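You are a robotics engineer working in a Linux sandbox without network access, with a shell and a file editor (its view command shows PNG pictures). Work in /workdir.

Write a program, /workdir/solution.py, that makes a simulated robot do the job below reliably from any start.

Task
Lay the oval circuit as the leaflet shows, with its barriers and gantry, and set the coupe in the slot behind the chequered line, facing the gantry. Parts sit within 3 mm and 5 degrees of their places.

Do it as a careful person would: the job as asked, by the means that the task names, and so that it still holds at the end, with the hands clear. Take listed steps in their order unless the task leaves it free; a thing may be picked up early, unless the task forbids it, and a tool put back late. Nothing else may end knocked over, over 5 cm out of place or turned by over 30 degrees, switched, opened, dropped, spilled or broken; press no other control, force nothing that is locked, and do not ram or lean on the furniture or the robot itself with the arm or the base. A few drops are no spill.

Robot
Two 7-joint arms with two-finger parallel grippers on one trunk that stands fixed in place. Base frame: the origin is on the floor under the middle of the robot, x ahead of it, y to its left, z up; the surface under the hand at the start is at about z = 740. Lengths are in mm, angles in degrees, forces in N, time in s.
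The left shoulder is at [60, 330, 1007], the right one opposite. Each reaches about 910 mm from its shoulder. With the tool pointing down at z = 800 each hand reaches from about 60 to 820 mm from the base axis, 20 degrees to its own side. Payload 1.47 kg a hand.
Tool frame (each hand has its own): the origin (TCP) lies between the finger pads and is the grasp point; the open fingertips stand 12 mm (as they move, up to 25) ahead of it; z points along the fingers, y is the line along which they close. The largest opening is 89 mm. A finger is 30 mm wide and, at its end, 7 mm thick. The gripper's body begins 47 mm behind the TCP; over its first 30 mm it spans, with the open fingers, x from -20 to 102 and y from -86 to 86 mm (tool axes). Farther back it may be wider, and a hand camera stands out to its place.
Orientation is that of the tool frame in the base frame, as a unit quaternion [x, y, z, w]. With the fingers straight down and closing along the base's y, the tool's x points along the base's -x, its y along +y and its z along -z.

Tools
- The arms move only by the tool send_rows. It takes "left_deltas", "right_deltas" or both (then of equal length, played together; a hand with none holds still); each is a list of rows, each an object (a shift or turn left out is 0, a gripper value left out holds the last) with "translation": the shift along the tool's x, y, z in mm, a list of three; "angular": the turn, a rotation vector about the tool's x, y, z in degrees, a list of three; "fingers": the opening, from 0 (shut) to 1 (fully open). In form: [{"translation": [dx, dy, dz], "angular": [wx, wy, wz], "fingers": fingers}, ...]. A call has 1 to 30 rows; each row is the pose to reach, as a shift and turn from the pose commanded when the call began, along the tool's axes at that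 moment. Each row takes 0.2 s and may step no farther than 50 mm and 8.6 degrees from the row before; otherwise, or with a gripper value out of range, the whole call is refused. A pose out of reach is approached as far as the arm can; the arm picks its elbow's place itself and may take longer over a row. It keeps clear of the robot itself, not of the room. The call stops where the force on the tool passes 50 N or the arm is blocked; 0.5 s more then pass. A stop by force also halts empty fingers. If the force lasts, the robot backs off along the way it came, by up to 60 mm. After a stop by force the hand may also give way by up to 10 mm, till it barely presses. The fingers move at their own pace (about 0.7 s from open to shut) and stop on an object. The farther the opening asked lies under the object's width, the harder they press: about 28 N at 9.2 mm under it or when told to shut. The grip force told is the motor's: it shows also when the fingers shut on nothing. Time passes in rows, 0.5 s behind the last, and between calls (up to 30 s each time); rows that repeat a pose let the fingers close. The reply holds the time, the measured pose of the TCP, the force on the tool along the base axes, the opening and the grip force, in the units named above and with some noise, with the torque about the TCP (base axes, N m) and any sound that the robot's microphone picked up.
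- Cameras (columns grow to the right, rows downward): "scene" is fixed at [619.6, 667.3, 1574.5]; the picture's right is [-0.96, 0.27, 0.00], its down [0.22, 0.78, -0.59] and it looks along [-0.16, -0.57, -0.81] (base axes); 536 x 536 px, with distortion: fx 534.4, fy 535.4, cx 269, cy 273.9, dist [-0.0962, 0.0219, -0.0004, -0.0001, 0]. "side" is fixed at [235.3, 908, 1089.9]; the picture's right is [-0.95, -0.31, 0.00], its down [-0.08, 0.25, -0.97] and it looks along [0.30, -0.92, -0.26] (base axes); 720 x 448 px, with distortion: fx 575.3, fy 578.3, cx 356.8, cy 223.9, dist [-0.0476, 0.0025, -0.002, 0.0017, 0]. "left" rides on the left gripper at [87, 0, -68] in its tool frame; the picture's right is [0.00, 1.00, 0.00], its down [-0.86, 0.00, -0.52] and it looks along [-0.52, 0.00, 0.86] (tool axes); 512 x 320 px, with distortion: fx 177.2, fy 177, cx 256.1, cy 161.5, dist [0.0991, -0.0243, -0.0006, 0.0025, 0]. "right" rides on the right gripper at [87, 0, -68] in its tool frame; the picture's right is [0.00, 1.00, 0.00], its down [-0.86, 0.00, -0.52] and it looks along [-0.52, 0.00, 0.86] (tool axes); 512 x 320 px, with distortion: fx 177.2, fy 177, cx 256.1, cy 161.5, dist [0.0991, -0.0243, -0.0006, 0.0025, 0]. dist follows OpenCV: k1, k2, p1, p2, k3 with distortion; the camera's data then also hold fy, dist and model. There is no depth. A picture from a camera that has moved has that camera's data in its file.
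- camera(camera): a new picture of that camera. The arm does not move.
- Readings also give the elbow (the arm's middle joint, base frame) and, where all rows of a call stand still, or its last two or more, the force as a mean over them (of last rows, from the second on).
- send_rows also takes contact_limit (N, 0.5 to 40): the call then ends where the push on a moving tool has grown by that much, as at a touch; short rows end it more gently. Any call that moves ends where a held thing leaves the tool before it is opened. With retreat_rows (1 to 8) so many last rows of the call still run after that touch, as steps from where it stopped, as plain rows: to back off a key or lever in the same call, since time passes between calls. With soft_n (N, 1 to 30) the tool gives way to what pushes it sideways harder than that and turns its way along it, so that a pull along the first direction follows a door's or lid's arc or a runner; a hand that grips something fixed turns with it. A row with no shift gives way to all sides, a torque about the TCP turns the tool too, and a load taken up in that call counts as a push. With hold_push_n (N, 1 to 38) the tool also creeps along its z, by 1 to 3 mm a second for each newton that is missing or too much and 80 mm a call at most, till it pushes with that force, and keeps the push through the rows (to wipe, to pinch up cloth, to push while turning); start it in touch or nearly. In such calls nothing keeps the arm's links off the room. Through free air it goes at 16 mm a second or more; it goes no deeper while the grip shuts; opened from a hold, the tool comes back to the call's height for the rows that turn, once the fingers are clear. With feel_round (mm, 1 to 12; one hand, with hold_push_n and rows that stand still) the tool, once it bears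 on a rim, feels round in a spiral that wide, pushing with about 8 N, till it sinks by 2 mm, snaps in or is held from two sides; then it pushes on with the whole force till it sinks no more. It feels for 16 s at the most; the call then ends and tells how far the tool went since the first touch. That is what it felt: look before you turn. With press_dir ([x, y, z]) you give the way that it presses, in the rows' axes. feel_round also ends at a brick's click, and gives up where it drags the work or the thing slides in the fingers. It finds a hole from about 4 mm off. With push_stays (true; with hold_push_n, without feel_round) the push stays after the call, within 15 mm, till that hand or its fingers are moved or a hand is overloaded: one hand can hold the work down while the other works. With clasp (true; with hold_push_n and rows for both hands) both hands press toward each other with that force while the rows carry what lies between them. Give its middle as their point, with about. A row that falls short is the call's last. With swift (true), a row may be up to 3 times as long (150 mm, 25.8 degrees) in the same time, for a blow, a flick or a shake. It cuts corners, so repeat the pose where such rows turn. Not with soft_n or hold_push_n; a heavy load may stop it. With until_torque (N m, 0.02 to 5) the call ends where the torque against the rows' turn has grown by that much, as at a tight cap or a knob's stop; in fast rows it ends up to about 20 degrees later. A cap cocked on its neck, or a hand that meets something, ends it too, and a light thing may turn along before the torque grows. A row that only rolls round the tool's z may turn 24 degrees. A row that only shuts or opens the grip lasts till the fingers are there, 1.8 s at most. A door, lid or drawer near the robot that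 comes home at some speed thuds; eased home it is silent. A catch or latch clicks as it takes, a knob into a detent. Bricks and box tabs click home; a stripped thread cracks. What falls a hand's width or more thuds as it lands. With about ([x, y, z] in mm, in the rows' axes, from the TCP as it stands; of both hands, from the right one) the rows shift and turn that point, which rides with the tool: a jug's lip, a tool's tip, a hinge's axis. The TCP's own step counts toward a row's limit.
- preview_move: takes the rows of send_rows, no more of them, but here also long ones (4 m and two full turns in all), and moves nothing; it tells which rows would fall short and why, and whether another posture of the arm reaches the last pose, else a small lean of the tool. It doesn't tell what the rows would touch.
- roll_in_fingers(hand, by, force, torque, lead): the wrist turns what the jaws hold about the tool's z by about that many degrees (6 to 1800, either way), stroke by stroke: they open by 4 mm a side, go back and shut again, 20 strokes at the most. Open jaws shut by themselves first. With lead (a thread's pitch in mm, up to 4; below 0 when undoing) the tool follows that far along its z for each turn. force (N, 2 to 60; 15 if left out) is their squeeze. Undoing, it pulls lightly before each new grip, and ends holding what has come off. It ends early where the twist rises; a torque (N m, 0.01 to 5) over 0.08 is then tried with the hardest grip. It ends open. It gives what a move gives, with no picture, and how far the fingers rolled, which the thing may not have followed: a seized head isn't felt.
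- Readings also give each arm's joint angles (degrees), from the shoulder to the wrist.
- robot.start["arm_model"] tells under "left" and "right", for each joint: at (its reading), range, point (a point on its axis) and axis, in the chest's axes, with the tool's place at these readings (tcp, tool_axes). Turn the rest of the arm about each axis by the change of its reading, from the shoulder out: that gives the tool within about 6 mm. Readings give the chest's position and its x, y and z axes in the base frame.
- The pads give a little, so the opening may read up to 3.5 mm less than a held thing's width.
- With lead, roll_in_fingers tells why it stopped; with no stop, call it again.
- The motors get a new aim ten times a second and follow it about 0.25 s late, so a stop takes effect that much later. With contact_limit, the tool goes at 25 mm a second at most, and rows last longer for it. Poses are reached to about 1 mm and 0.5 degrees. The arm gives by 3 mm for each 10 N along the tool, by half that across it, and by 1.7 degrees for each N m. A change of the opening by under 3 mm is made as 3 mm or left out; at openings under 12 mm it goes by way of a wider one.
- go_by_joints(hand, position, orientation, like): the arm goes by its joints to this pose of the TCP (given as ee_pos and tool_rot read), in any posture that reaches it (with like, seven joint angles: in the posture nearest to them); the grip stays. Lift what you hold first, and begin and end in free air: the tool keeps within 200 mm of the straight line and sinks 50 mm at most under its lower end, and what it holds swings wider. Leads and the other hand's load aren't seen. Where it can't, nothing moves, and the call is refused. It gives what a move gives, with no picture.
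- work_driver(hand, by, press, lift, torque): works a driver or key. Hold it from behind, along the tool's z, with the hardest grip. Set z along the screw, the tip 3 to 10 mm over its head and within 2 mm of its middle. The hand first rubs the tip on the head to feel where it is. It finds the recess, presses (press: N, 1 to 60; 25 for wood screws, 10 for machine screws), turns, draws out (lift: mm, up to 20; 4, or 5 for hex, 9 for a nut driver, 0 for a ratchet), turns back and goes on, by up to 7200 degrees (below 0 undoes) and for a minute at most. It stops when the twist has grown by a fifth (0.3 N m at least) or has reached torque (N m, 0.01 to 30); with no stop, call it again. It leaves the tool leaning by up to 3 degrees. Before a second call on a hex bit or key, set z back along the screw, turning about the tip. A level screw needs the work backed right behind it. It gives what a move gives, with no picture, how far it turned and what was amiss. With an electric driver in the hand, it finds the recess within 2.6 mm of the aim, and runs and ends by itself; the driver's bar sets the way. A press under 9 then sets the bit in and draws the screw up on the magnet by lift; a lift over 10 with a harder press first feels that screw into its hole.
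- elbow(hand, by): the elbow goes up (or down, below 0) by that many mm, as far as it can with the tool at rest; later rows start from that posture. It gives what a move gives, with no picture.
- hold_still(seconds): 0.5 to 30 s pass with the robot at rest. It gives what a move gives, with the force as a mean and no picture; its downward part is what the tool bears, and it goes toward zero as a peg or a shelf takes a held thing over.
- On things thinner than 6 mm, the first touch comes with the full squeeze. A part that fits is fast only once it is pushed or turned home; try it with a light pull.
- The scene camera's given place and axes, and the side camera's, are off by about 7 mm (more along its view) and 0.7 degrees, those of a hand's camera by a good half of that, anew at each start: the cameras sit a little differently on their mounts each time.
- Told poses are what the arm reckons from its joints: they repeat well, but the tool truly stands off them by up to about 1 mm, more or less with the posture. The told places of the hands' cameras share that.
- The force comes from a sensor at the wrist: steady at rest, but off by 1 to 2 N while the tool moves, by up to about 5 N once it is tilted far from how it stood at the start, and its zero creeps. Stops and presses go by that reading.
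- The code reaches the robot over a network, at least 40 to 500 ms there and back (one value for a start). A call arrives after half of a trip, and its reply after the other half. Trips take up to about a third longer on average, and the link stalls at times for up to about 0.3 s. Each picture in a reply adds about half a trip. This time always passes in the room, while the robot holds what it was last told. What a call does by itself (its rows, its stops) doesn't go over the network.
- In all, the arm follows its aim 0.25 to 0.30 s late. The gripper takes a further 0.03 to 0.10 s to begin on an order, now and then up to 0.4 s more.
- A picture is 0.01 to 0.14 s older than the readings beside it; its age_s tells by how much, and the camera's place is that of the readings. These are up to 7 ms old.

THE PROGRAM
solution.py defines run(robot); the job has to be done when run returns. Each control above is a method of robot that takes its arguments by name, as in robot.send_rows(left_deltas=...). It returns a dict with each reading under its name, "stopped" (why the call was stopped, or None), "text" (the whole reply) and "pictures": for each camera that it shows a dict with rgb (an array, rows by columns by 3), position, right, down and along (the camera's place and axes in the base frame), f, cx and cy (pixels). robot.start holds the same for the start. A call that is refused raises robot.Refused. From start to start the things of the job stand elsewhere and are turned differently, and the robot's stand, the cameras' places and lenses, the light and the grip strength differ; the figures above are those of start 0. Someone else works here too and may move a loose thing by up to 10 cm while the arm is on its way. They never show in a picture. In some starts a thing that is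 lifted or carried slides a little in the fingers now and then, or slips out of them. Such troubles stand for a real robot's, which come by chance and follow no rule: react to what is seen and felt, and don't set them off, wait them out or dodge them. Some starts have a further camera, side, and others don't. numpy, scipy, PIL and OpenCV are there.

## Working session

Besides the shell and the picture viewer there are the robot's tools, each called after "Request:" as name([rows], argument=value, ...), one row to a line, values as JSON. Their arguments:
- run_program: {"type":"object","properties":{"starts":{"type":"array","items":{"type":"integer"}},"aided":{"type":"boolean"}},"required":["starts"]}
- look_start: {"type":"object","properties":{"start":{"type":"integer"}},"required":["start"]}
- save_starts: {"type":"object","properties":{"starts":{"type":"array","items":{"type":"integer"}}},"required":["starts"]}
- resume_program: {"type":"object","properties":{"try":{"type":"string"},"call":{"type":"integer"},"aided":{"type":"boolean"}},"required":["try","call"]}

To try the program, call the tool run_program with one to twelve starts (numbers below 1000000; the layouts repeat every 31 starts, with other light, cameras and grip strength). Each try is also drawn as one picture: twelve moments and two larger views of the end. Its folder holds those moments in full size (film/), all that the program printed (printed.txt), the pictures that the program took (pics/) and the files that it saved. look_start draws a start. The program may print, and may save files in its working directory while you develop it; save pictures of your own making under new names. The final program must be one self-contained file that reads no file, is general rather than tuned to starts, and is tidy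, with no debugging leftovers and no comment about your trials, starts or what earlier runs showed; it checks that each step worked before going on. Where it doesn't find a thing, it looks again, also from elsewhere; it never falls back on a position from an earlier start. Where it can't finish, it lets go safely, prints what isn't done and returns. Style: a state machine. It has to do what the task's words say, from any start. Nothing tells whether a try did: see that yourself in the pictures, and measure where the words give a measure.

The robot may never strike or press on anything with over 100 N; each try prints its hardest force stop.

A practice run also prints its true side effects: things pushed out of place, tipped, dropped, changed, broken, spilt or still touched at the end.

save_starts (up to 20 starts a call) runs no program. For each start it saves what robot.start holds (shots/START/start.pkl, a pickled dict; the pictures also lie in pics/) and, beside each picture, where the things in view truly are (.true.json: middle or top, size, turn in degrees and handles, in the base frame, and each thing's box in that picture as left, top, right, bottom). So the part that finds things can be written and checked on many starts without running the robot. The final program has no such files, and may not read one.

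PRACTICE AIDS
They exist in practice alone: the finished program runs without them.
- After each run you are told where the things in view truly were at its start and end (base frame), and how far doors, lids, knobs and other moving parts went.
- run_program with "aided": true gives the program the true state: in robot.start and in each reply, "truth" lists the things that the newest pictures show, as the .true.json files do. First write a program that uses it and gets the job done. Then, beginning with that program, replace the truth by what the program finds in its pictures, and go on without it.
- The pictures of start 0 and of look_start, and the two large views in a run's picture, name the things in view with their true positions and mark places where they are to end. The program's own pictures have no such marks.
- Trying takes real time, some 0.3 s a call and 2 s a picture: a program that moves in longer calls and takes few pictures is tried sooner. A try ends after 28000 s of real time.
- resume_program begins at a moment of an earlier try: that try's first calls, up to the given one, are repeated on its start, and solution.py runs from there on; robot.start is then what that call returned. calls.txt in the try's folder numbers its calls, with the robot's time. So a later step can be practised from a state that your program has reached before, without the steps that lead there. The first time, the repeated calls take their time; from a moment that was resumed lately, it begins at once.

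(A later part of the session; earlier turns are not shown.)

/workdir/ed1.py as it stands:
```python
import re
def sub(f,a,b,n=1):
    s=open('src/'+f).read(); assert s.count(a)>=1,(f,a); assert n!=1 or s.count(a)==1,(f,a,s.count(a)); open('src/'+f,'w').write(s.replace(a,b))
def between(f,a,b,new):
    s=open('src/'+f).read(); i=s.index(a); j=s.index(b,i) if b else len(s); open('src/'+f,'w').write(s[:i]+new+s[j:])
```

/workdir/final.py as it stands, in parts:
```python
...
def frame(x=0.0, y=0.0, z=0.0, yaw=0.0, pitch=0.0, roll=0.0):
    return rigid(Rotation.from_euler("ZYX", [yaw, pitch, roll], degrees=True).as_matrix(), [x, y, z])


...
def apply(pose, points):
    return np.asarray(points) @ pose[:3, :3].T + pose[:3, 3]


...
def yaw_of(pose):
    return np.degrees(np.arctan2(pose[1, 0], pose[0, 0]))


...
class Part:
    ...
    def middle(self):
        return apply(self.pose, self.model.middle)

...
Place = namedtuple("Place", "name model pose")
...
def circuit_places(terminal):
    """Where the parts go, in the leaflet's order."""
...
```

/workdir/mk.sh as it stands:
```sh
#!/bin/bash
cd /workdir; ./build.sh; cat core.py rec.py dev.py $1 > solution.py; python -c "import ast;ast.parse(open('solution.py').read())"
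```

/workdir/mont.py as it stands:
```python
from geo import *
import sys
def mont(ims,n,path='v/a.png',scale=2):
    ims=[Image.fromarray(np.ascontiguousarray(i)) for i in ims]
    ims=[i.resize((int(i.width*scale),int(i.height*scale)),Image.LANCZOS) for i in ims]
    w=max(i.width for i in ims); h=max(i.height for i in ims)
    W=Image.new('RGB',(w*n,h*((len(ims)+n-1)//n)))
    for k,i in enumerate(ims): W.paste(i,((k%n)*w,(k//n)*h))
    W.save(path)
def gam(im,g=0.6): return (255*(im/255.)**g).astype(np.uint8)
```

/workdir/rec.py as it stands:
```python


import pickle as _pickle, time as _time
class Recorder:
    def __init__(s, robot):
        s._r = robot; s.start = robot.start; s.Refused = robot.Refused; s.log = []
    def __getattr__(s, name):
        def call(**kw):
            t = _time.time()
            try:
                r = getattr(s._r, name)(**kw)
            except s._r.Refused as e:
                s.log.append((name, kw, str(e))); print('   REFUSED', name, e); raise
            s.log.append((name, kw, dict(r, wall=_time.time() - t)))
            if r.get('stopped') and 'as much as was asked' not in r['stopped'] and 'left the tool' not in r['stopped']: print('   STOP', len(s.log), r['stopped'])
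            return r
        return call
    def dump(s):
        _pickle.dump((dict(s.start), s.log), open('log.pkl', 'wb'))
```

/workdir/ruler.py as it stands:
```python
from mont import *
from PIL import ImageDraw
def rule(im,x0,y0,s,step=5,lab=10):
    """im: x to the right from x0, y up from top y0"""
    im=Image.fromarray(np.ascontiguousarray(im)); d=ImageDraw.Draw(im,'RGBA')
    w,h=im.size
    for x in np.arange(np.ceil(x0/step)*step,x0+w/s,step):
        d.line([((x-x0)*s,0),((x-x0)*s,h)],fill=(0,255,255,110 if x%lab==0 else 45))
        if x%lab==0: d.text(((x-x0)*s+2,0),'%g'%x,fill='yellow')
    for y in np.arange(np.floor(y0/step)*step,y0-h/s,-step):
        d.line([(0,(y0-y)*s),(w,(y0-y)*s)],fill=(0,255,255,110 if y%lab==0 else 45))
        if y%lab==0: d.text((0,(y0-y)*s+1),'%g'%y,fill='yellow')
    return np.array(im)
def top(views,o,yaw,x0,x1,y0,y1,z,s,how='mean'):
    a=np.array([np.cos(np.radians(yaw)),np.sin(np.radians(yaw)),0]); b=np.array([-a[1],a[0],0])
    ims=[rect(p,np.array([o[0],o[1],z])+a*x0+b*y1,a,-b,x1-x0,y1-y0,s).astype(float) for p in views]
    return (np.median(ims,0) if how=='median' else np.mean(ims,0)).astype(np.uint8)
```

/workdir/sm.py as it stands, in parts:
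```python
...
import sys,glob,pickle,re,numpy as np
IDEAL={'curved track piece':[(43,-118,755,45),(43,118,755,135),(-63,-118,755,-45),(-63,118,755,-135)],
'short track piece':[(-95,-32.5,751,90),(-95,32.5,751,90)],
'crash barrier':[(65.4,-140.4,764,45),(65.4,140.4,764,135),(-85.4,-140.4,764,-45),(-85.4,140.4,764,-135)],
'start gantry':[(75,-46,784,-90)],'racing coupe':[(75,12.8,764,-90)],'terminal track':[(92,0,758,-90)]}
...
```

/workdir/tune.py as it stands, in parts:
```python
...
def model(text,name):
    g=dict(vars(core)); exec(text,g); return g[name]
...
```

Request:
run_program(starts=[200,201,202,203,204,205,206,207,208,209,210,211], aided=false)

```text
start 200: the program ran to its end; ended at 630 s after 348 calls; force stops 0; side effects: none; picture: runs/024_start200/film.png
truly, at the start (base frame, mm): curved track piece middle [486.0, 53.0, 755.0], turned -64.0 degrees; crash barrier middle [681.0, -115.0, 754.0], turned -90.0 degrees; curved track piece middle [412.0, 422.0, 755.0], turned 96.0 degrees; crash barrier middle [675.0, 216.0, 754.0], turned 75.0 degrees; curved track piece middle [437.0, -268.0, 755.0], turned 59.0 degrees; crash barrier middle [681.0, -260.0, 754.0], turned -90.0 degrees; curved track piece middle [521.0, 389.0, 755.0], turned -90.0 degrees; crash barrier middle [681.0, 410.0, 754.0], turned -90.0 degrees; short track piece middle [544.0, 217.0, 751.0], turned 153.0 degrees; short track piece middle [519.0, -115.0, 751.0], turned -1.0 degrees; start gantry middle [611.0, 407.0, 774.0], turned -52.0 degrees; racing coupe middle [615.0, -291.0, 759.0], turned -90.0 degrees; circuit work board middle [540.0, 75.0, 745.0], turned -90.0 degrees; terminal track middle [632.0, 75.0, 758.0], turned -90.0 degrees
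truly, at the end (base frame, mm): curved track piece middle [584.0, -42.0, 755.0], turned 45.0 degrees; crash barrier middle [455.0, 214.0, 764.0], turned -134.0 degrees; curved track piece middle [583.0, 194.0, 755.0], turned 135.0 degrees; crash barrier middle [605.0, -65.0, 764.0], turned 45.0 degrees; curved track piece middle [478.0, -44.0, 755.0], turned -45.0 degrees; crash barrier middle [456.0, -65.0, 764.0], turned -45.0 degrees; curved track piece middle [477.0, 192.0, 755.0], turned -134.0 degrees; crash barrier middle [605.0, 215.0, 764.0], turned 135.0 degrees; short track piece middle [446.0, 107.0, 751.0], turned 90.0 degrees; short track piece middle [446.0, 42.0, 751.0], turned 90.0 degrees; start gantry middle [615.0, 29.0, 784.0], turned -89.0 degrees; racing coupe middle [616.0, 87.0, 764.0], turned -90.0 degrees
The circuit is laid and the coupe is in its slot.

start 201: the program ran to its end; ended at 674 s after 329 calls; force stops 0; side effects: none; picture: runs/024_start201/film.png
truly, at the start (base frame, mm): curved track piece middle [475.0, -391.0, 755.0], turned -90.0 degrees; crash barrier middle [711.0, -225.0, 754.0], turned -133.0 degrees; curved track piece middle [455.0, 311.0, 755.0], turned -90.0 degrees; crash barrier middle [730.0, 78.0, 754.0], turned -90.0 degrees; curved track piece middle [476.0, -138.0, 755.0], turned -158.0 degrees; crash barrier middle [728.0, -479.0, 754.0], turned -58.0 degrees; curved track piece middle [516.0, 105.0, 755.0], turned 133.0 degrees; crash barrier middle [735.0, 321.0, 754.0], turned -157.0 degrees; short track piece middle [749.0, 222.0, 751.0], turned -99.0 degrees; short track piece middle [574.0, -429.0, 751.0], turned -163.0 degrees; start gantry middle [665.0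, 290.0, 774.0], turned 0.0 degrees; racing coupe middle [665.0, -441.0, 759.0], turned -90.0 degrees; circuit work board middle [590.0, -75.0, 745.0], turned -90.0 degrees; terminal track middle [682.0, -75.0, 758.0], turned -90.0 degrees
truly, at the end (base frame, mm): curved track piece middle [527.0, -194.0, 755.0], turned -45.0 degrees; crash barrier middle [655.0, -214.0, 764.0], turned 45.0 degrees; curved track piece middle [527.0, 42.0, 755.0], turned -135.0 degrees; crash barrier middle [506.0, 65.0, 764.0], turned -134.0 degrees; curved track piece middle [633.0, 43.0, 755.0], turned 135.0 degrees; crash barrier middle [505.0, -215.0, 764.0], turned -45.0 degrees; curved track piece middle [634.0, -193.0, 755.0], turned 45.0 degrees; crash barrier middle [656.0, 64.0, 764.0], turned 136.0 degrees; short track piece middle [495.0, -43.0, 751.0], turned -90.0 degrees; short track piece middle [495.0, -108.0, 751.0], turned -90.0 degrees; start gantry middle [666.0, -121.0, 784.0], turned -90.0 degrees; racing coupe middle [666.0, -63.0, 764.0], turned -90.0 degrees; circuit work board middle [590.0, -75.0, 745.0], turned -90.0 degrees
The circuit is laid and the coupe is in its slot.

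start 202: the program ran to its end; ended at 604 s after 359 calls; force stops 0; side effects: none; picture: runs/024_start202/film.png
truly, at the start (base frame, mm): curved track piece middle [413.0, -451.0, 755.0], turned 44.0 degrees; crash barrier middle [681.0, -265.0, 754.0], turned -90.0 degrees; curved track piece middle [455.0, 246.0, 755.0], turned -17.0 degrees; crash barrier middle [680.0, 115.0, 754.0], turned -90.0 degrees; curved track piece middle [557.0, -333.0, 755.0], turned 86.0 degrees; crash barrier middle [693.0, -477.0, 754.0], turned -97.0 degrees; curved track piece middle [484.0, 34.0, 755.0], turned 91.0 degrees; crash barrier middle [674.0, 310.0, 754.0], turned -77.0 degrees; short track piece middle [581.0, 107.0, 751.0], turned -119.0 degrees; short track piece middle [398.0, -164.0, 751.0], turned 85.0 degrees; start gantry middle [615.0, 290.0, 774.0], turned 0.0 degrees; racing coupe middle [630.0, -502.0, 754.0], turned 62.0 degrees; circuit work board middle [540.0, -75.0, 745.0], turned -90.0 degrees; terminal track middle [632.0, -75.0, 758.0], turned -90.0 degrees; circuit leaflet middle [846.0, -1.0, 873.0], turned -90.0 degrees
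truly, at the end (base frame, mm): curved track piece middle [477.0, -193.0, 755.0], turned -45.0 degrees; crash barrier middle [605.0, -214.0, 764.0], turned 45.0 degrees; curved track piece middle [476.0, 43.0, 755.0], turned -135.0 degrees; crash barrier middle [605.0, 65.0, 764.0], turned 135.0 degrees; curved track piece middle [584.0, -192.0, 755.0], turned 45.0 degrees; crash barrier middle [455.0, -214.0, 764.0], turned -45.0 degrees; curved track piece middle [582.0, 44.0, 755.0], turned 135.0 degrees; crash barrier middle [455.0, 65.0, 764.0], turned -135.0 degrees; short track piece middle [445.0, -43.0, 751.0], turned -90.0 degrees; short track piece middle [445.0, -107.0, 751.0], turned 90.0 degrees; start gantry middle [615.0, -120.0, 784.0], turned -90.0 degrees; racing coupe middle [616.0, -63.0, 764.0], turned -89.0 degrees; circuit work board middle [540.0, -75.0, 745.0], turned -90.0 degrees
The circuit is laid and the coupe is in its slot.

start 203: the program ran to its end; ended at 726 s after 402 calls; force stops 0; side effects: none; picture: runs/024_start203/film.png
truly, at the start (base frame, mm): curved track piece middle [495.0, -80.0, 755.0], turned 101.0 degrees; crash barrier middle [794.0, -127.0, 754.0], turned -162.0 degrees; curved track piece middle [491.0, 426.0, 755.0], turned -78.0 degrees; crash barrier middle [781.0, 315.0, 754.0], turned -90.0 degrees; curved track piece middle [558.0, -308.0, 755.0], turned -128.0 degrees; crash barrier middle [777.0, -273.0, 754.0], turned 83.0 degrees; curved track piece middle [621.0, 439.0, 755.0], turned -90.0 degrees; crash barrier middle [773.0, 474.0, 754.0], turned -64.0 degrees; short track piece middle [709.0, 266.0, 751.0], turned 23.0 degrees; short track piece middle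 [694.0, -27.0, 751.0], turned 123.0 degrees; start gantry middle [715.0, 490.0, 774.0], turned 0.0 degrees; racing coupe middle [715.0, -241.0, 759.0], turned -90.0 degrees; circuit work board middle [640.0, 125.0, 745.0], turned -90.0 degrees
truly, at the end (base frame, mm): curved track piece middle [684.0, 8.0, 755.0], turned 45.0 degrees; crash barrier middle [556.0, -14.0, 764.0], turned -45.0 degrees; curved track piece middle [578.0, 6.0, 755.0], turned -45.0 degrees; crash barrier middle [706.0, 265.0, 764.0], turned 135.0 degrees; curved track piece middle [577.0, 243.0, 755.0], turned -134.0 degrees; crash barrier middle [706.0, -14.0, 764.0], turned 45.0 degrees; curved track piece middle [683.0, 244.0, 755.0], turned 135.0 degrees; crash barrier middle [555.0, 265.0, 764.0], turned -134.0 degrees; short track piece middle [546.0, 157.0, 751.0], turned 90.0 degrees; short track piece middle [546.0, 92.0, 751.0], turned 90.0 degrees; start gantry middle [715.0, 79.0, 784.0], turned -90.0 degrees; racing coupe middle [715.0, 137.0, 764.0], turned -90.0 degrees
The circuit is laid and the coupe is in its slot.

start 204: the program ran to its end; ended at 553 s after 351 calls; force stops 0; side effects: none; picture: runs/024_start204/film.png
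truly, at the start (base frame, mm): curved track piece middle [340.0, -218.0, 755.0], turned -77.0 degrees; crash barrier middle [631.0, -215.0, 754.0], turned -90.0 degrees; curved track piece middle [364.0, 315.0, 755.0], turned -60.0 degrees; crash barrier middle [630.0, 165.0, 754.0], turned -90.0 degrees; curved track piece middle [471.0, -341.0, 755.0], turned -90.0 degrees; crash barrier middle [631.0, -360.0, 754.0], turned -90.0 degrees; curved track piece middle [437.0, -21.0, 755.0], turned 14.0 degrees; crash barrier middle [630.0, 310.0, 754.0], turned -90.0 degrees; short track piece middle [382.0, 139.0, 751.0], turned -123.0 degrees; short track piece middle [564.0, -207.0, 751.0], turned 13.0 degrees; start gantry middle [549.0, 294.0, 774.0], turned -167.0 degrees; racing coupe middle [562.0, -354.0, 759.0], turned -144.0 degrees; circuit work board middle [490.0, -25.0, 745.0], turned -90.0 degrees; terminal track middle [582.0, -25.0, 758.0], turned -90.0 degrees; circuit leaflet middle [791.0, 9.0, 873.0], turned -96.0 degrees
truly, at the end (base frame, mm): curved track piece middle [428.0, -144.0, 755.0], turned -45.0 degrees; crash barrier middle [555.0, -165.0, 764.0], turned 45.0 degrees; curved track piece middle [533.0, 94.0, 755.0], turned 135.0 degrees; crash barrier middle [556.0, 115.0, 764.0], turned 135.0 degrees; curved track piece middle [427.0, 93.0, 755.0], turned -134.0 degrees; crash barrier middle [405.0, -165.0, 764.0], turned -45.0 degrees; curved track piece middle [534.0, -143.0, 755.0], turned 45.0 degrees; crash barrier middle [406.0, 115.0, 764.0], turned -134.0 degrees; short track piece middle [396.0, 7.0, 751.0], turned 90.0 degrees; short track piece middle [395.0, -58.0, 751.0], turned 90.0 degrees; start gantry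 middle [566.0, -71.0, 784.0], turned -90.0 degrees; racing coupe middle [564.0, -12.0, 764.0], turned -90.0 degrees; circuit work board middle [490.0, -25.0, 745.0], turned -90.0 degrees
The circuit is laid and the coupe is in its slot.

start 205: the program ran to its end; ended at 865 s after 432 calls; force stops 0; side effects: none; picture: runs/024_start205/film.png
truly, at the start (base frame, mm): curved track piece middle [475.0, -341.0, 755.0], turned -90.0 degrees; crash barrier middle [731.0, -215.0, 754.0], turned -90.0 degrees; curved track piece middle [518.0, 343.0, 755.0], turned -103.0 degrees; crash barrier middle [730.0, 165.0, 754.0], turned -90.0 degrees; curved track piece middle [571.0, -341.0, 755.0], turned -90.0 degrees; crash barrier middle [747.0, -412.0, 754.0], turned 115.0 degrees; curved track piece middle [522.0, 100.0, 755.0], turned 77.0 degrees; crash barrier middle [730.0, 310.0, 754.0], turned -90.0 degrees; short track piece middle [644.0, 257.0, 751.0], turned -63.0 degrees; short track piece middle [439.0, -185.0, 751.0], turned 62.0 degrees; start gantry middle [680.0, 360.0, 774.0], turned -21.0 degrees; racing coupe middle [665.0, -391.0, 759.0], turned -90.0 degrees; circuit work board middle [590.0, -25.0, 745.0], turned -90.0 degrees
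truly, at the end (base frame, mm): curved track piece middle [527.0, 94.0, 755.0], turned -135.0 degrees; crash barrier middle [506.0, 116.0, 764.0], turned -135.0 degrees; curved track piece middle [633.0, 94.0, 755.0], turned 135.0 degrees; crash barrier middle [506.0, -164.0, 764.0], turned -45.0 degrees; curved track piece middle [528.0, -143.0, 755.0], turned -45.0 degrees; crash barrier middle [656.0, -164.0, 764.0], turned 45.0 degrees; curved track piece middle [635.0, -142.0, 755.0], turned 45.0 degrees; crash barrier middle [656.0, 115.0, 764.0], turned 134.0 degrees; short track piece middle [495.0, 8.0, 751.0], turned -90.0 degrees; short track piece middle [496.0, -57.0, 751.0], turned 90.0 degrees; start gantry middle [665.0, -71.0, 784.0], turned -90.0 degrees; racing coupe middle [665.0, -13.0, 764.0], turned -89.0 degrees
A barrier slipped out of the fingers.
A barrier slipped out of the fingers.
A gantry slid in the fingers; it is set down and gripped anew.
A gantry slid in the fingers; it is set down and gripped anew.
The circuit is laid and the coupe is in its slot.

start 206: the program ran to its end; ended at 576 s after 364 calls; force stops 0; side effects: none; picture: runs/024_start206/film.png
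truly, at the start (base frame, mm): curved track piece middle [345.0, -208.0, 755.0], turned -69.0 degrees; crash barrier middle [631.0, -115.0, 754.0], turned -90.0 degrees; curved track piece middle [361.0, 68.0, 755.0], turned 104.0 degrees; crash barrier middle [631.0, 265.0, 754.0], turned -90.0 degrees; curved track piece middle [471.0, -241.0, 755.0], turned -90.0 degrees; crash barrier middle [644.0, -290.0, 753.0], turned 140.0 degrees; curved track piece middle [402.0, 447.0, 755.0], turned -175.0 degrees; crash barrier middle [644.0, 451.0, 754.0], turned -153.0 degrees; short track piece middle [359.0, 290.0, 751.0], turned -149.0 degrees; short track piece middle [543.0, -103.0, 751.0], turned -148.0 degrees; start gantry middle [565.0, 440.0, 774.0], turned 0.0 degrees; racing coupe middle [565.0, -291.0, 759.0], turned -90.0 degrees; circuit work board middle [490.0, 75.0, 745.0], turned -90.0 degrees; terminal track middle [582.0, 75.0, 758.0], turned -90.0 degrees; circuit leaflet middle [789.0, 84.0, 873.0], turned -93.0 degrees
truly, at the end (base frame, mm): curved track piece middle [427.0, -44.0, 755.0], turned -45.0 degrees; crash barrier middle [556.0, -65.0, 764.0], turned 45.0 degrees; curved track piece middle [534.0, -43.0, 755.0], turned 45.0 degrees; crash barrier middle [555.0, 215.0, 764.0], turned 135.0 degrees; curved track piece middle [426.0, 192.0, 755.0], turned -135.0 degrees; crash barrier middle [405.0, 215.0, 764.0], turned -135.0 degrees; curved track piece middle [532.0, 194.0, 755.0], turned 135.0 degrees; crash barrier middle [405.0, -66.0, 764.0], turned -45.0 degrees; short track piece middle [395.0, 107.0, 751.0], turned -90.0 degrees; short track piece middle [395.0, 42.0, 751.0], turned -90.0 degrees; start gantry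 middle [565.0, 29.0, 784.0], turned -90.0 degrees; racing coupe middle [565.0, 87.0, 764.0], turned -89.0 degrees
The circuit is laid and the coupe is in its slot.

start 207: the program ran to its end; ended at 640 s after 327 calls; force stops 0; side effects: none; picture: runs/024_start207/film.png
truly, at the start (base frame, mm): curved track piece middle [475.0, -241.0, 755.0], turned -90.0 degrees; crash barrier middle [731.0, -115.0, 754.0], turned -90.0 degrees; curved track piece middle [443.0, 472.0, 755.0], turned 97.0 degrees; crash barrier middle [731.0, 265.0, 754.0], turned -90.0 degrees; curved track piece middle [522.0, -32.0, 755.0], turned -74.0 degrees; crash barrier middle [731.0, -260.0, 754.0], turned -90.0 degrees; curved track piece middle [485.0, 272.0, 755.0], turned -54.0 degrees; crash barrier middle [731.0, 410.0, 754.0], turned -90.0 degrees; short track piece middle [645.0, 342.0, 751.0], turned -7.0 degrees; short track piece middle [565.0, -277.0, 751.0], turned 100.0 degrees; start gantry middle [665.0, 440.0, 774.0], turned 0.0 degrees; racing coupe middle [665.0, -291.0, 759.0], turned -90.0 degrees; circuit work board middle [590.0, 75.0, 745.0], turned -90.0 degrees; terminal track middle [682.0, 75.0, 758.0], turned -90.0 degrees
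truly, at the end (base frame, mm): curved track piece middle [528.0, -44.0, 755.0], turned -45.0 degrees; crash barrier middle [506.0, 215.0, 764.0], turned -134.0 degrees; curved track piece middle [527.0, 192.0, 755.0], turned -134.0 degrees; crash barrier middle [656.0, 215.0, 764.0], turned 135.0 degrees; curved track piece middle [634.0, -42.0, 755.0], turned 46.0 degrees; crash barrier middle [655.0, -65.0, 764.0], turned 46.0 degrees; curved track piece middle [633.0, 194.0, 755.0], turned 135.0 degrees; crash barrier middle [506.0, -65.0, 764.0], turned -45.0 degrees; short track piece middle [496.0, 107.0, 751.0], turned -90.0 degrees; short track piece middle [496.0, 42.0, 751.0], turned 90.0 degrees; start gantry middle [664.0, 30.0, 784.0], turned -90.0 degrees; racing coupe middle [664.0, 88.0, 764.0], turned -90.0 degrees
The circuit is laid and the coupe is in its slot.

start 208: the program ran to its end; ended at 552 s after 347 calls; force stops 0; side effects: none; picture: runs/024_start208/film.png
truly, at the start (base frame, mm): curved track piece middle [563.0, -482.0, 755.0], turned 92.0 degrees; crash barrier middle [731.0, -265.0, 754.0], turned -90.0 degrees; curved track piece middle [475.0, 239.0, 755.0], turned -90.0 degrees; crash barrier middle [730.0, 115.0, 754.0], turned -90.0 degrees; curved track piece middle [520.0, -151.0, 755.0], turned 53.0 degrees; crash barrier middle [731.0, -410.0, 754.0], turned -90.0 degrees; curved track piece middle [571.0, 239.0, 755.0], turned -90.0 degrees; crash barrier middle [730.0, 260.0, 754.0], turned -90.0 degrees; short track piece middle [555.0, 91.0, 751.0], turned 15.0 degrees; short track piece middle [667.0, -269.0, 751.0], turned 72.0 degrees; start gantry middle [677.0, 248.0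, 774.0], turned 175.0 degrees; racing coupe middle [665.0, -441.0, 759.0], turned -90.0 degrees; circuit work board middle [590.0, -75.0, 745.0], turned -90.0 degrees; terminal track middle [682.0, -75.0, 758.0], turned -90.0 degrees
truly, at the end (base frame, mm): curved track piece middle [528.0, -194.0, 755.0], turned -45.0 degrees; crash barrier middle [656.0, -215.0, 764.0], turned 45.0 degrees; curved track piece middle [526.0, 42.0, 755.0], turned -135.0 degrees; crash barrier middle [655.0, 65.0, 764.0], turned 135.0 degrees; curved track piece middle [634.0, -192.0, 755.0], turned 45.0 degrees; crash barrier middle [506.0, -215.0, 764.0], turned -45.0 degrees; curved track piece middle [633.0, 44.0, 755.0], turned 135.0 degrees; crash barrier middle [506.0, 64.0, 764.0], turned -135.0 degrees; short track piece middle [495.0, -43.0, 751.0], turned 90.0 degrees; short track piece middle [495.0, -108.0, 751.0], turned -90.0 degrees; start gantry middle [665.0, -120.0, 784.0], turned 90.0 degrees; racing coupe middle [665.0, -62.0, 764.0], turned -90.0 degrees; circuit work board middle [590.0, -75.0, 745.0], turned -90.0 degrees
The circuit is laid and the coupe is in its slot.

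start 209: the program ran to its end; ended at 657 s after 357 calls; force stops 0; side effects: none; picture: runs/024_start209/film.png
truly, at the start (base frame, mm): curved track piece middle [504.0, -464.0, 755.0], turned 82.0 degrees; crash barrier middle [781.0, -265.0, 754.0], turned -90.0 degrees; curved track piece middle [525.0, 239.0, 755.0], turned -90.0 degrees; crash barrier middle [762.0, 182.0, 754.0], turned 102.0 degrees; curved track piece middle [529.0, -179.0, 755.0], turned 78.0 degrees; crash barrier middle [781.0, -410.0, 754.0], turned -90.0 degrees; curved track piece middle [621.0, 239.0, 755.0], turned -90.0 degrees; crash barrier middle [783.0, 314.0, 754.0], turned 36.0 degrees; short track piece middle [586.0, 59.0, 751.0], turned 149.0 degrees; short track piece middle [688.0, -341.0, 751.0], turned -103.0 degrees; start gantry middle [715.0, 290.0, 774.0], turned 0.0 degrees; racing coupe middle [715.0, -441.0, 759.0], turned -90.0 degrees; circuit work board middle [640.0, -75.0, 745.0], turned -90.0 degrees; terminal track middle [732.0, -75.0, 758.0], turned -90.0 degrees
truly, at the end (base frame, mm): curved track piece middle [578.0, -195.0, 755.0], turned -45.0 degrees; crash barrier middle [705.0, -214.0, 764.0], turned 46.0 degrees; curved track piece middle [576.0, 43.0, 755.0], turned -135.0 degrees; crash barrier middle [705.0, 65.0, 764.0], turned 135.0 degrees; curved track piece middle [684.0, -192.0, 755.0], turned 46.0 degrees; crash barrier middle [556.0, -216.0, 764.0], turned -45.0 degrees; curved track piece middle [683.0, 44.0, 755.0], turned 136.0 degrees; crash barrier middle [555.0, 64.0, 764.0], turned -135.0 degrees; short track piece middle [545.0, -43.0, 751.0], turned 90.0 degrees; short track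 piece middle [545.0, -108.0, 751.0], turned -89.0 degrees; start gantry middle [714.0, -120.0, 784.0], turned 89.0 degrees; racing coupe middle [715.0, -61.0, 764.0], turned -90.0 degrees
The circuit is laid and the coupe is in its slot.

start 210: the program ran to its end; ended at 605 s after 372 calls; force stops 0; side effects: none; picture: runs/024_start210/film.png
truly, at the start (base frame, mm): curved track piece middle [569.0, -283.0, 755.0], turned 49.0 degrees; crash barrier middle [782.0, -138.0, 754.0], turned -87.0 degrees; curved track piece middle [554.0, 487.0, 755.0], turned 117.0 degrees; crash barrier middle [780.0, 265.0, 754.0], turned -90.0 degrees; curved track piece middle [545.0, -25.0, 755.0], turned -111.0 degrees; crash barrier middle [781.0, -260.0, 754.0], turned -90.0 degrees; curved track piece middle [589.0, 145.0, 755.0], turned -2.0 degrees; crash barrier middle [778.0, 421.0, 754.0], turned -79.0 degrees; short track piece middle [694.0, 238.0, 751.0], turned -159.0 degrees; short track piece middle [715.0, -180.0, 751.0], turned -90.0 degrees; start gantry middle [704.0, 401.0, 774.0], turned 101.0 degrees; racing coupe middle [715.0, -291.0, 759.0], turned -90.0 degrees; circuit work board middle [640.0, 75.0, 745.0], turned -90.0 degrees
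truly, at the end (base frame, mm): curved track piece middle [578.0, -43.0, 755.0], turned -45.0 degrees; crash barrier middle [556.0, -64.0, 764.0], turned -45.0 degrees; curved track piece middle [577.0, 194.0, 755.0], turned -135.0 degrees; crash barrier middle [706.0, 216.0, 764.0], turned 135.0 degrees; curved track piece middle [685.0, -42.0, 755.0], turned 45.0 degrees; crash barrier middle [706.0, -64.0, 764.0], turned 45.0 degrees; curved track piece middle [683.0, 195.0, 755.0], turned 135.0 degrees; crash barrier middle [556.0, 216.0, 764.0], turned -135.0 degrees; short track piece middle [545.0, 108.0, 751.0], turned -90.0 degrees; short track piece middle [545.0, 43.0, 751.0], turned -90.0 degrees; start gantry middle [715.0, 29.0, 784.0], turned 90.0 degrees; racing coupe middle [716.0, 88.0, 764.0], turned -90.0 degrees
The circuit is laid and the coupe is in its slot.

start 211: the program ran to its end; ended at 675 s after 413 calls; force stops 0; side effects: none; picture: runs/024_start211/film.png
truly, at the start (base frame, mm): curved track piece middle [395.0, -149.0, 755.0], turned -76.0 degrees; crash barrier middle [631.0, -215.0, 754.0], turned -90.0 degrees; curved track piece middle [338.0, 322.0, 755.0], turned -100.0 degrees; crash barrier middle [630.0, 165.0, 754.0], turned -90.0 degrees; curved track piece middle [471.0, -341.0, 755.0], turned -90.0 degrees; crash barrier middle [640.0, -407.0, 754.0], turned 18.0 degrees; curved track piece middle [471.0, 289.0, 755.0], turned -90.0 degrees; crash barrier middle [609.0, 334.0, 754.0], turned 104.0 degrees; short track piece middle [397.0, 25.0, 751.0], turned 52.0 degrees; short track piece middle [571.0, -155.0, 751.0], turned -91.0 degrees; start gantry middle [551.0, 326.0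, 774.0], turned -10.0 degrees; racing coupe middle [565.0, -391.0, 759.0], turned -90.0 degrees; circuit work board middle [490.0, -25.0, 745.0], turned -90.0 degrees; terminal track middle [582.0, -25.0, 758.0], turned -90.0 degrees
truly, at the end (base frame, mm): curved track piece middle [534.0, -142.0, 755.0], turned 46.0 degrees; crash barrier middle [406.0, -166.0, 764.0], turned -45.0 degrees; curved track piece middle [427.0, 92.0, 755.0], turned -135.0 degrees; crash barrier middle [405.0, 114.0, 764.0], turned -135.0 degrees; curved track piece middle [428.0, -145.0, 755.0], turned -45.0 degrees; crash barrier middle [556.0, -164.0, 764.0], turned 45.0 degrees; curved track piece middle [533.0, 94.0, 755.0], turned 135.0 degrees; crash barrier middle [555.0, 115.0, 764.0], turned 135.0 degrees; short track piece middle [395.0, 7.0, 751.0], turned -90.0 degrees; short track piece middle [395.0, -59.0, 751.0], turned -90.0 degrees; start gantry middle [565.0, -70.0, 784.0], turned -90.0 degrees; racing coupe middle [566.0, -12.0, 764.0], turned -90.0 degrees; circuit work board middle [490.0, -25.0, 745.0], turned -90.0 degrees
A coupe slipped out of the fingers.
A coupe slipped out of the fingers.
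Setback with a coupe: it did not go in
The circuit is laid and the coupe is in its slot.
```

```bash
cd /workdir; ls runs/024_start211; cat runs/024_start211/printed.txt | head; ls start0/pics; python - <<'EOF'
import final as n, numpy as np
T=n.frame(75,0,0,-90)
for p in [n.Place('terminal',n.TERMINAL,T)]+n.circuit_places(T): print(p.name, n.apply(p.pose,p.model.middle).round(1), round(n.yaw_of(p.pose)), p.model.middle.round(1))
EOF
```

```text
calls.txt
film
film.png
pics
printed.txt
solution.py
A coupe slipped out of the fingers.
A coupe slipped out of the fingers.
Setback with a coupe: it did not go in
The circuit is laid and the coupe is in its slot.
000_left.json
000_left.png
000_right.json
000_right.png
000_scene.json
000_scene.png
000_side.json
000_side.png
terminal [91.7  0.  11.8] -90 [ 0.  16.7 11.8]
far right curve [  44.3 -118.1    8.8] 45 [0.8 9.1 8.8]
far left curve [ 43.1 119.3   8.8] 135 [0.8 9.1 8.8]
near right curve [ -63.1 -119.3    8.8] -45 [0.8 9.1 8.8]
near left curve [-64.3 118.1   8.8] -135 [0.8 9.1 8.8]
right short straight [-95.  -32.5   5. ] -90 [0. 0. 5.]
left short straight [-95.   32.5   5. ] -90 [0. 0. 5.]
far right barrier [  64.9 -139.9   18. ] 45 [0.  7.4 8. ]
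far left barrier [ 64.9 139.9  18. ] 135 [0.  7.4 8. ]
near right barrier [ -84.9 -139.9   18. ] -45 [0.  7.4 8. ]
near left barrier [-84.9 139.9  18. ] -135 [0.  7.4 8. ]
gantry [ 75. -46.  38.] -90 [ 0.  0. 28.]
coupe [75.  12.8 19.9] -90 [0.  0.  9.9]
```

View /workdir/start0/pics/000_scene.png

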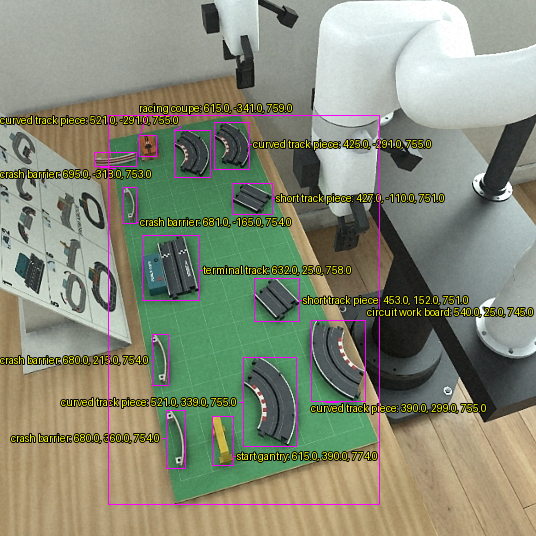

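```bash
cd /workdir; head -c 1500 leaf.py; echo ....; head -c 2500 l1.py; echo ....; ls -t v | head -80 | tr '\n' ' '; grep -ln -- '12\.8\|13\.0' *.py | head
```

```text
from mont import *
from ruler import rule
from scipy.optimize import least_squares
from scipy.ndimage import map_coordinates
S=pickle.load(open('runs/005_start5/shots.pkl','rb'))
def nrm(p,uv):
    K=np.array([[p['f'],0,p['cx']],[0,p['fy'],p['cy']],[0,0,1]])
    return cv2.undistortPointsIter(np.asarray(uv,float).reshape(-1,1,2),K,np.asarray(p['dist'],float),None,None,(3,50,1e-9)).reshape(-1,2)
def pix(p,n):
    q=dict(p,position=[0,0,0],right=[1,0,0],down=[0,1,0],along=[0,0,1])
    return project(q,np.concatenate([n,np.ones_like(n[...,:1])],-1))
def ring(R):
    P=[];N=[]
    for a in np.radians(np.arange(-90,91,4)):
        for s in (1,-1):
            n=np.array([s*np.cos(a),np.sin(a)]); P.append([s*65,-85]+R*n);N.append(n)
    for x in np.arange(-60,61,6):
        P.append([x,-85-R]);N.append([0,-1])
        if R<60: P.append([x,-85+R]);N.append([0,1])
    return np.array(P),np.array(N)
out=[]
for k,box in ((7,(695-614,838-614,846-768,932-768)),(8,(1474-1228,1606-1228,850-768,936-768))):
    p=S[k]; l,r,t,b=np.array(box)/1.2
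    src=np.array([[178,-85],[-178,-85],[0,-198],[0,28]],np.float32)
    dst=nrm(p,[[l,(t+b)/2],[r,(t+b)/2],[(l+r)/2,t],[(l+r)/2,b]]).astype(np.float32)
    H=cv2.getPerspectiveTransform(src,dst); g=p['rgb'].astype(float).mean(2)
    def ap(H,P): q=np.concatenate([P,np.ones_like(P[...,:1])],-1)@H.T; return q[...,:2]/q[...,2:]
    for rng in (25,15,10,8,8):
        A=[];B=[];Ns=[]
        for R,sg in ((113,1),(57,-1)):
            P,N=ring(R); s=np.aran....
from off import *
S=pickle.load(open('survey.pkl','rb'))
ims=[]
for k,views in S.items():
    maps=[]
    for v in views:
        im=blur(v.image,1.5)+4
        maps.append(np.float32(np.clip((0.10-(im[...,0]-im[...,2])/im.sum(2))/0.03,-1,1)))
    ys=np.arange(-420,421,4.0)
    strips=np.vstack([top_down(views,maps,np.array([205+z/np.tan(np.radians(LEAFLET_SLOPE))]),ys,[z]) for z in range(10,70,5)])
    score=np.convolve(strips.mean(0),np.ones(105)/105,'same')
    top=ys[score>score.max()-0.02]
    T=things(k); b=truth_parts(T)[1]; L=[t['centre'][1]-b[1] for t in T if 'leaf' in t['name']]
    print(k,ys[score.argmax()],top.min(),top.max(),round(score.max(),2),L)
    ims.append(np.vstack([strips,np.zeros((2,len(ys)))]))
cv2.imwrite('v/a.png',cv2.resize(np.uint8(np.vstack(ims)*127+128),None,fx=4,fy=4,interpolation=0))
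....
q1.png c1.png g7a.txt g7b.txt a.png p1_24.txt p1_0.txt p1_8.txt p1_16.txt o1.txt o2.txt term.png gantry.png bar.png short.png curve.png b.png core.py
ex6.py
final.py
final_v1.py
sm.py
solution.py
```

```bash
cd /workdir; tail -c +1500 leaf.py | head -c 2500; python leaf.py 2>&1 | tail -5; ls -t v | head -3
```

```text
nge(-rng,rng+.1,.25)
            uv=pix(p,ap(H,P[:,None]+s[None,:,None]*N[:,None]*sg)); v=map_coordinates(g,[uv[...,1],uv[...,0]],order=3)
            d=v[:,8:]-v[:,:-8]; j=d.argmax(1); A+=list(P);B+=list(ap(H,P+s[j+4][:,None]*N*sg));Ns+=list(N)
        A,B,Ns=map(np.array,(A,B,Ns)); out_=np.arange(len(A))<len(ring(113)[0])
        def f(h):
            HH=H@(np.eye(3)+np.append(h[:8],0).reshape(3,3)*[[1,1,100],[1,1,100],[.01,.01,1]])
            return ((ap(np.linalg.inv(HH),B)-A)*Ns).sum(1)-np.where(out_,h[8],h[9])
        o=least_squares(f,np.zeros(10),loss='cauchy',f_scale=1); h=o.x
        H=H@(np.eye(3)+np.append(h[:8],0).reshape(3,3)*[[1,1,100],[1,1,100],[.01,.01,1]])
        print(np.round(h,3),np.median(abs(o.fun)))
    s=8; X,Y=np.meshgrid(np.arange(-80,80,1/s),np.arange(70,-40,-1/s))
    uv=pix(p,ap(H,np.stack([X,Y],-1))).astype(np.float32)
    out.append(rule(gam(cv2.remap(p['rgb'],uv[...,0],uv[...,1],cv2.INTER_CUBIC),.7),-80,70,s,10,10))
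    x=X[0]; im=cv2.remap(p['rgb'],uv[...,0],uv[...,1],cv2.INTER_CUBIC).astype(float)
    prof=im[(abs(Y[:,0])<12)&(abs(Y[:,0])>4)].mean(0)
    print([(int(a),int(b[0]-b[2]),int(b[1])) for a,b in zip(x[::16],prof[::16])])
mont(out,1,scale=1)
[ 3.000e-03  2.000e-03  2.000e-03 -1.000e-03  6.000e-03  4.000e-03
  0.000e+00 -0.000e+00  1.022e+00 -2.570e-01] 0.6965464029600832
[-4.000e-03 -4.000e-03 -6.000e-03  2.000e-03 -8.000e-03 -7.000e-03
 -1.000e-03  0.000e+00  1.971e+00  2.510e-01] 0.715732808179665
[(-80, 4, 50), (-78, 4, 46), (-76, 4, 42), (-74, 4, 42), (-72, 4, 45), (-70, 5, 49), (-68, 5, 54), (-66, 6, 59), (-64, 6, 65), (-62, 5, 62), (-60, 5, 54), (-58, 5, 50), (-56, 5, 46), (-54, 5, 45), (-52, 9, 44), (-50, 14, 46), (-48, 23, 50), (-46, 34, 55), (-44, 44, 58), (-42, 51, 59), (-40, 54, 57), (-38, 52, 54), (-36, 47, 50), (-34, 42, 46), (-32, 39, 44), (-30, 38, 46), (-28, 39, 49), (-26, 42, 53), (-24, 46, 55), (-22, 47, 56), (-20, 46, 57), (-18, 43, 56), (-16, 38, 52), (-14, 36, 47), (-12, 36, 44), (-10, 40, 49), (-8, 45, 60), (-6, 53, 63), (-4, 61, 59), (-2, 65, 56), (0, 68, 55), (2, 69, 57), (4, 70, 58), (6, 71, 57), (8, 71, 58), (10, 70, 58), (12, 69, 58), (14, 66, 58), (16, 61, 59), (18, 55, 60), (20, 44, 57), (22, 34, 55), (24, 24, 53), (26, 16, 56), (28, 12, 62), (30, 9, 64), (32, 9, 62), (34, 11, 57), (36, 18, 57), (38, 27, 68), (40, 44, 83), (42, 62, 97), (44, 79, 110), (46, 87, 116), (48, 85, 114), (50, 73, 93), (52, 53, 66), (54, 35, 51), (56, 18, 43), (58, 11, 44), (60, 6, 45), (62, 5, 48), (64, 5, 56), (66, 5, 59), (68, 5, 51), (70, 4, 47), (72, 4, 45), (74, 4, 43), (76, 4, 43), (78, 4, 43)]
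a.png
q1.png
c1.png
```

View /workdir/v/a.png

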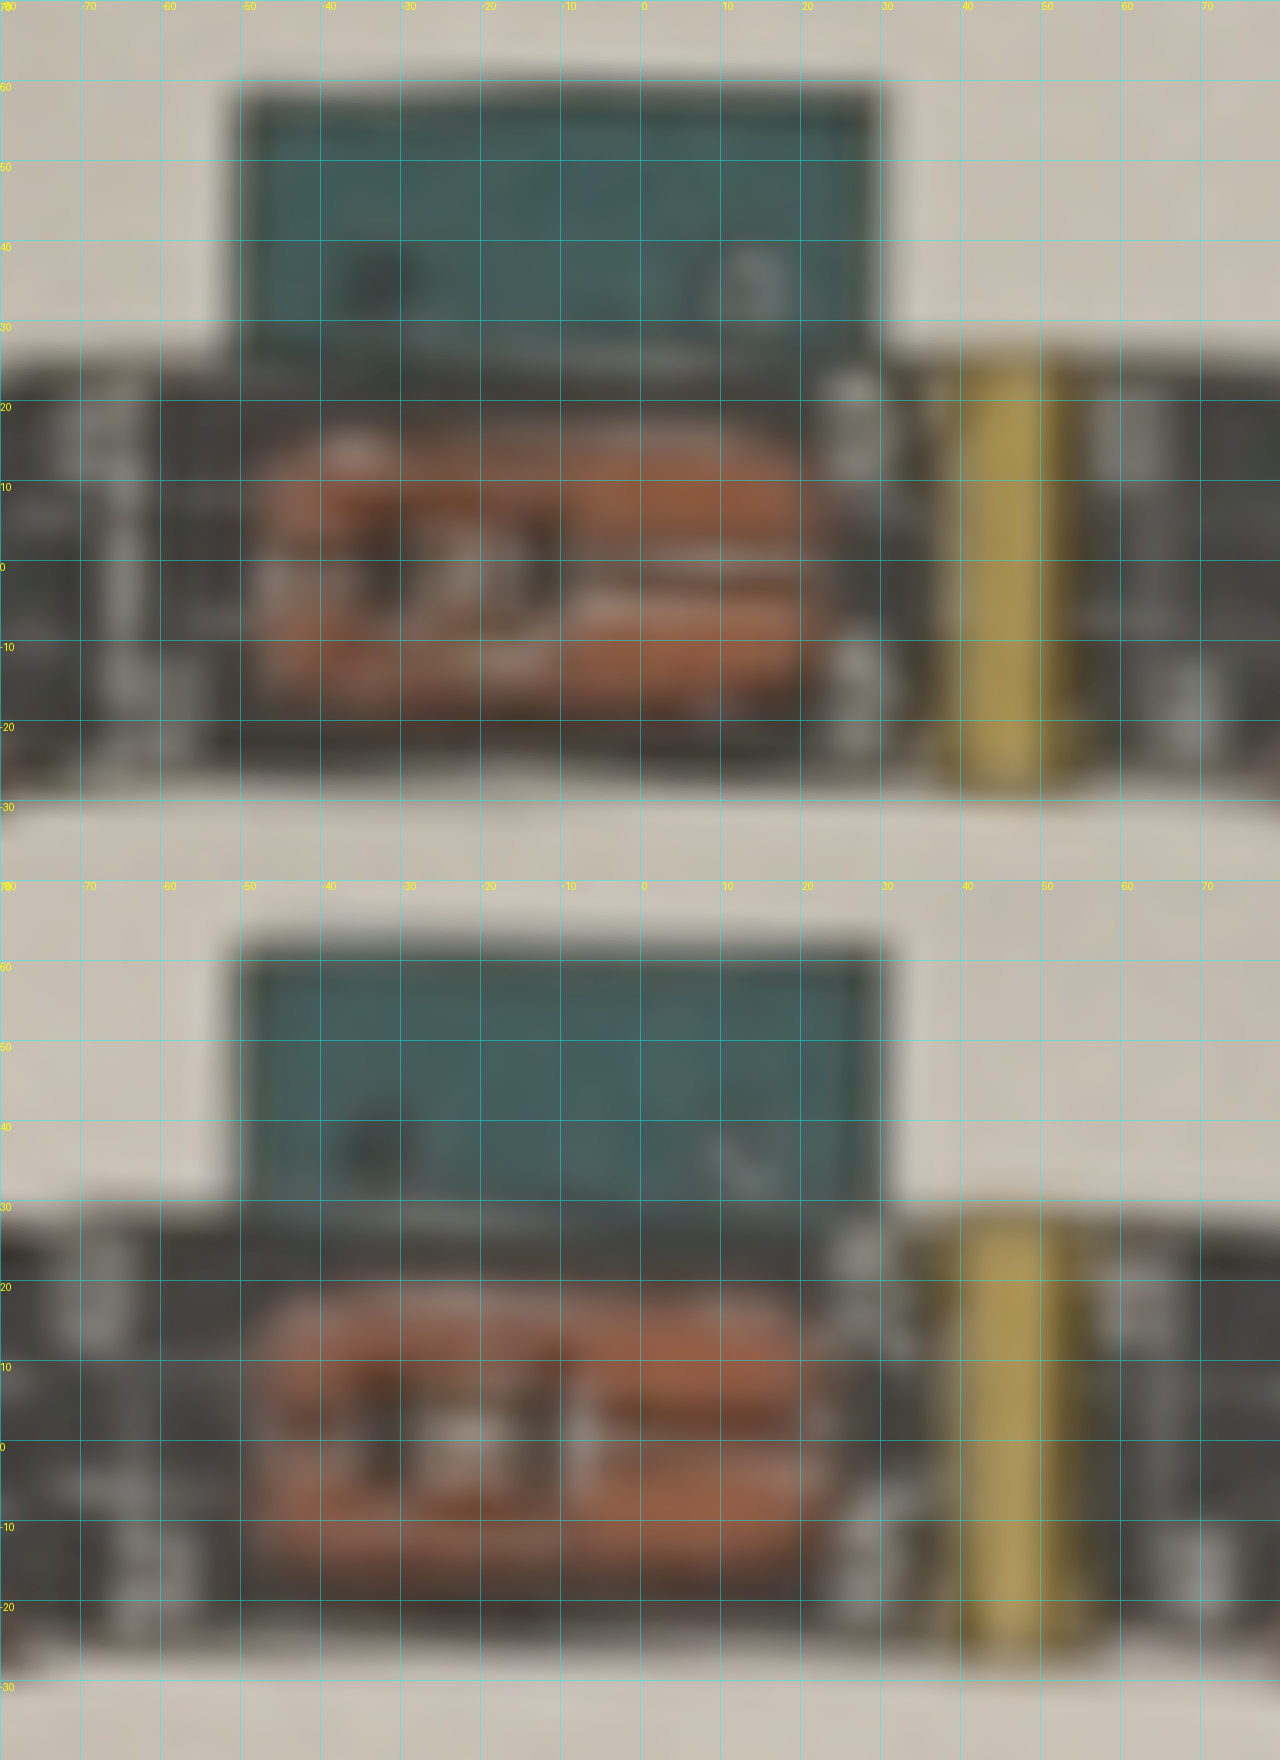

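```bash
cd /workdir; cat > /tmp/e5.py <<'EOF'
import sys; sys.path.insert(0,'/workdir')
from ed1 import *
sub('sm.py'.replace('sm.py','../sm.py'),"[(43,-118,755,45),(43,118,755,135),(-63,-118,755,-45),(-63,118,755,-135)]","[(44.3,-118.1,755,45),(43.1,119.3,755,135),(-63.1,-119.3,755,-45),(-64.3,118.1,755,-135)]")
sub('../sm.py',"[(65.4,-140.4,764,45),(65.4,140.4,764,135),(-85.4,-140.4,764,-45),(-85.4,140.4,764,-135)]","[(65.1,-140.1,764,45),(65.1,140.1,764,135),(-85.1,-140.1,764,-45),(-85.1,140.1,764,-135)]")
EOF
python /tmp/e5.py; ./mk.sh
```

```text
(no output)
```

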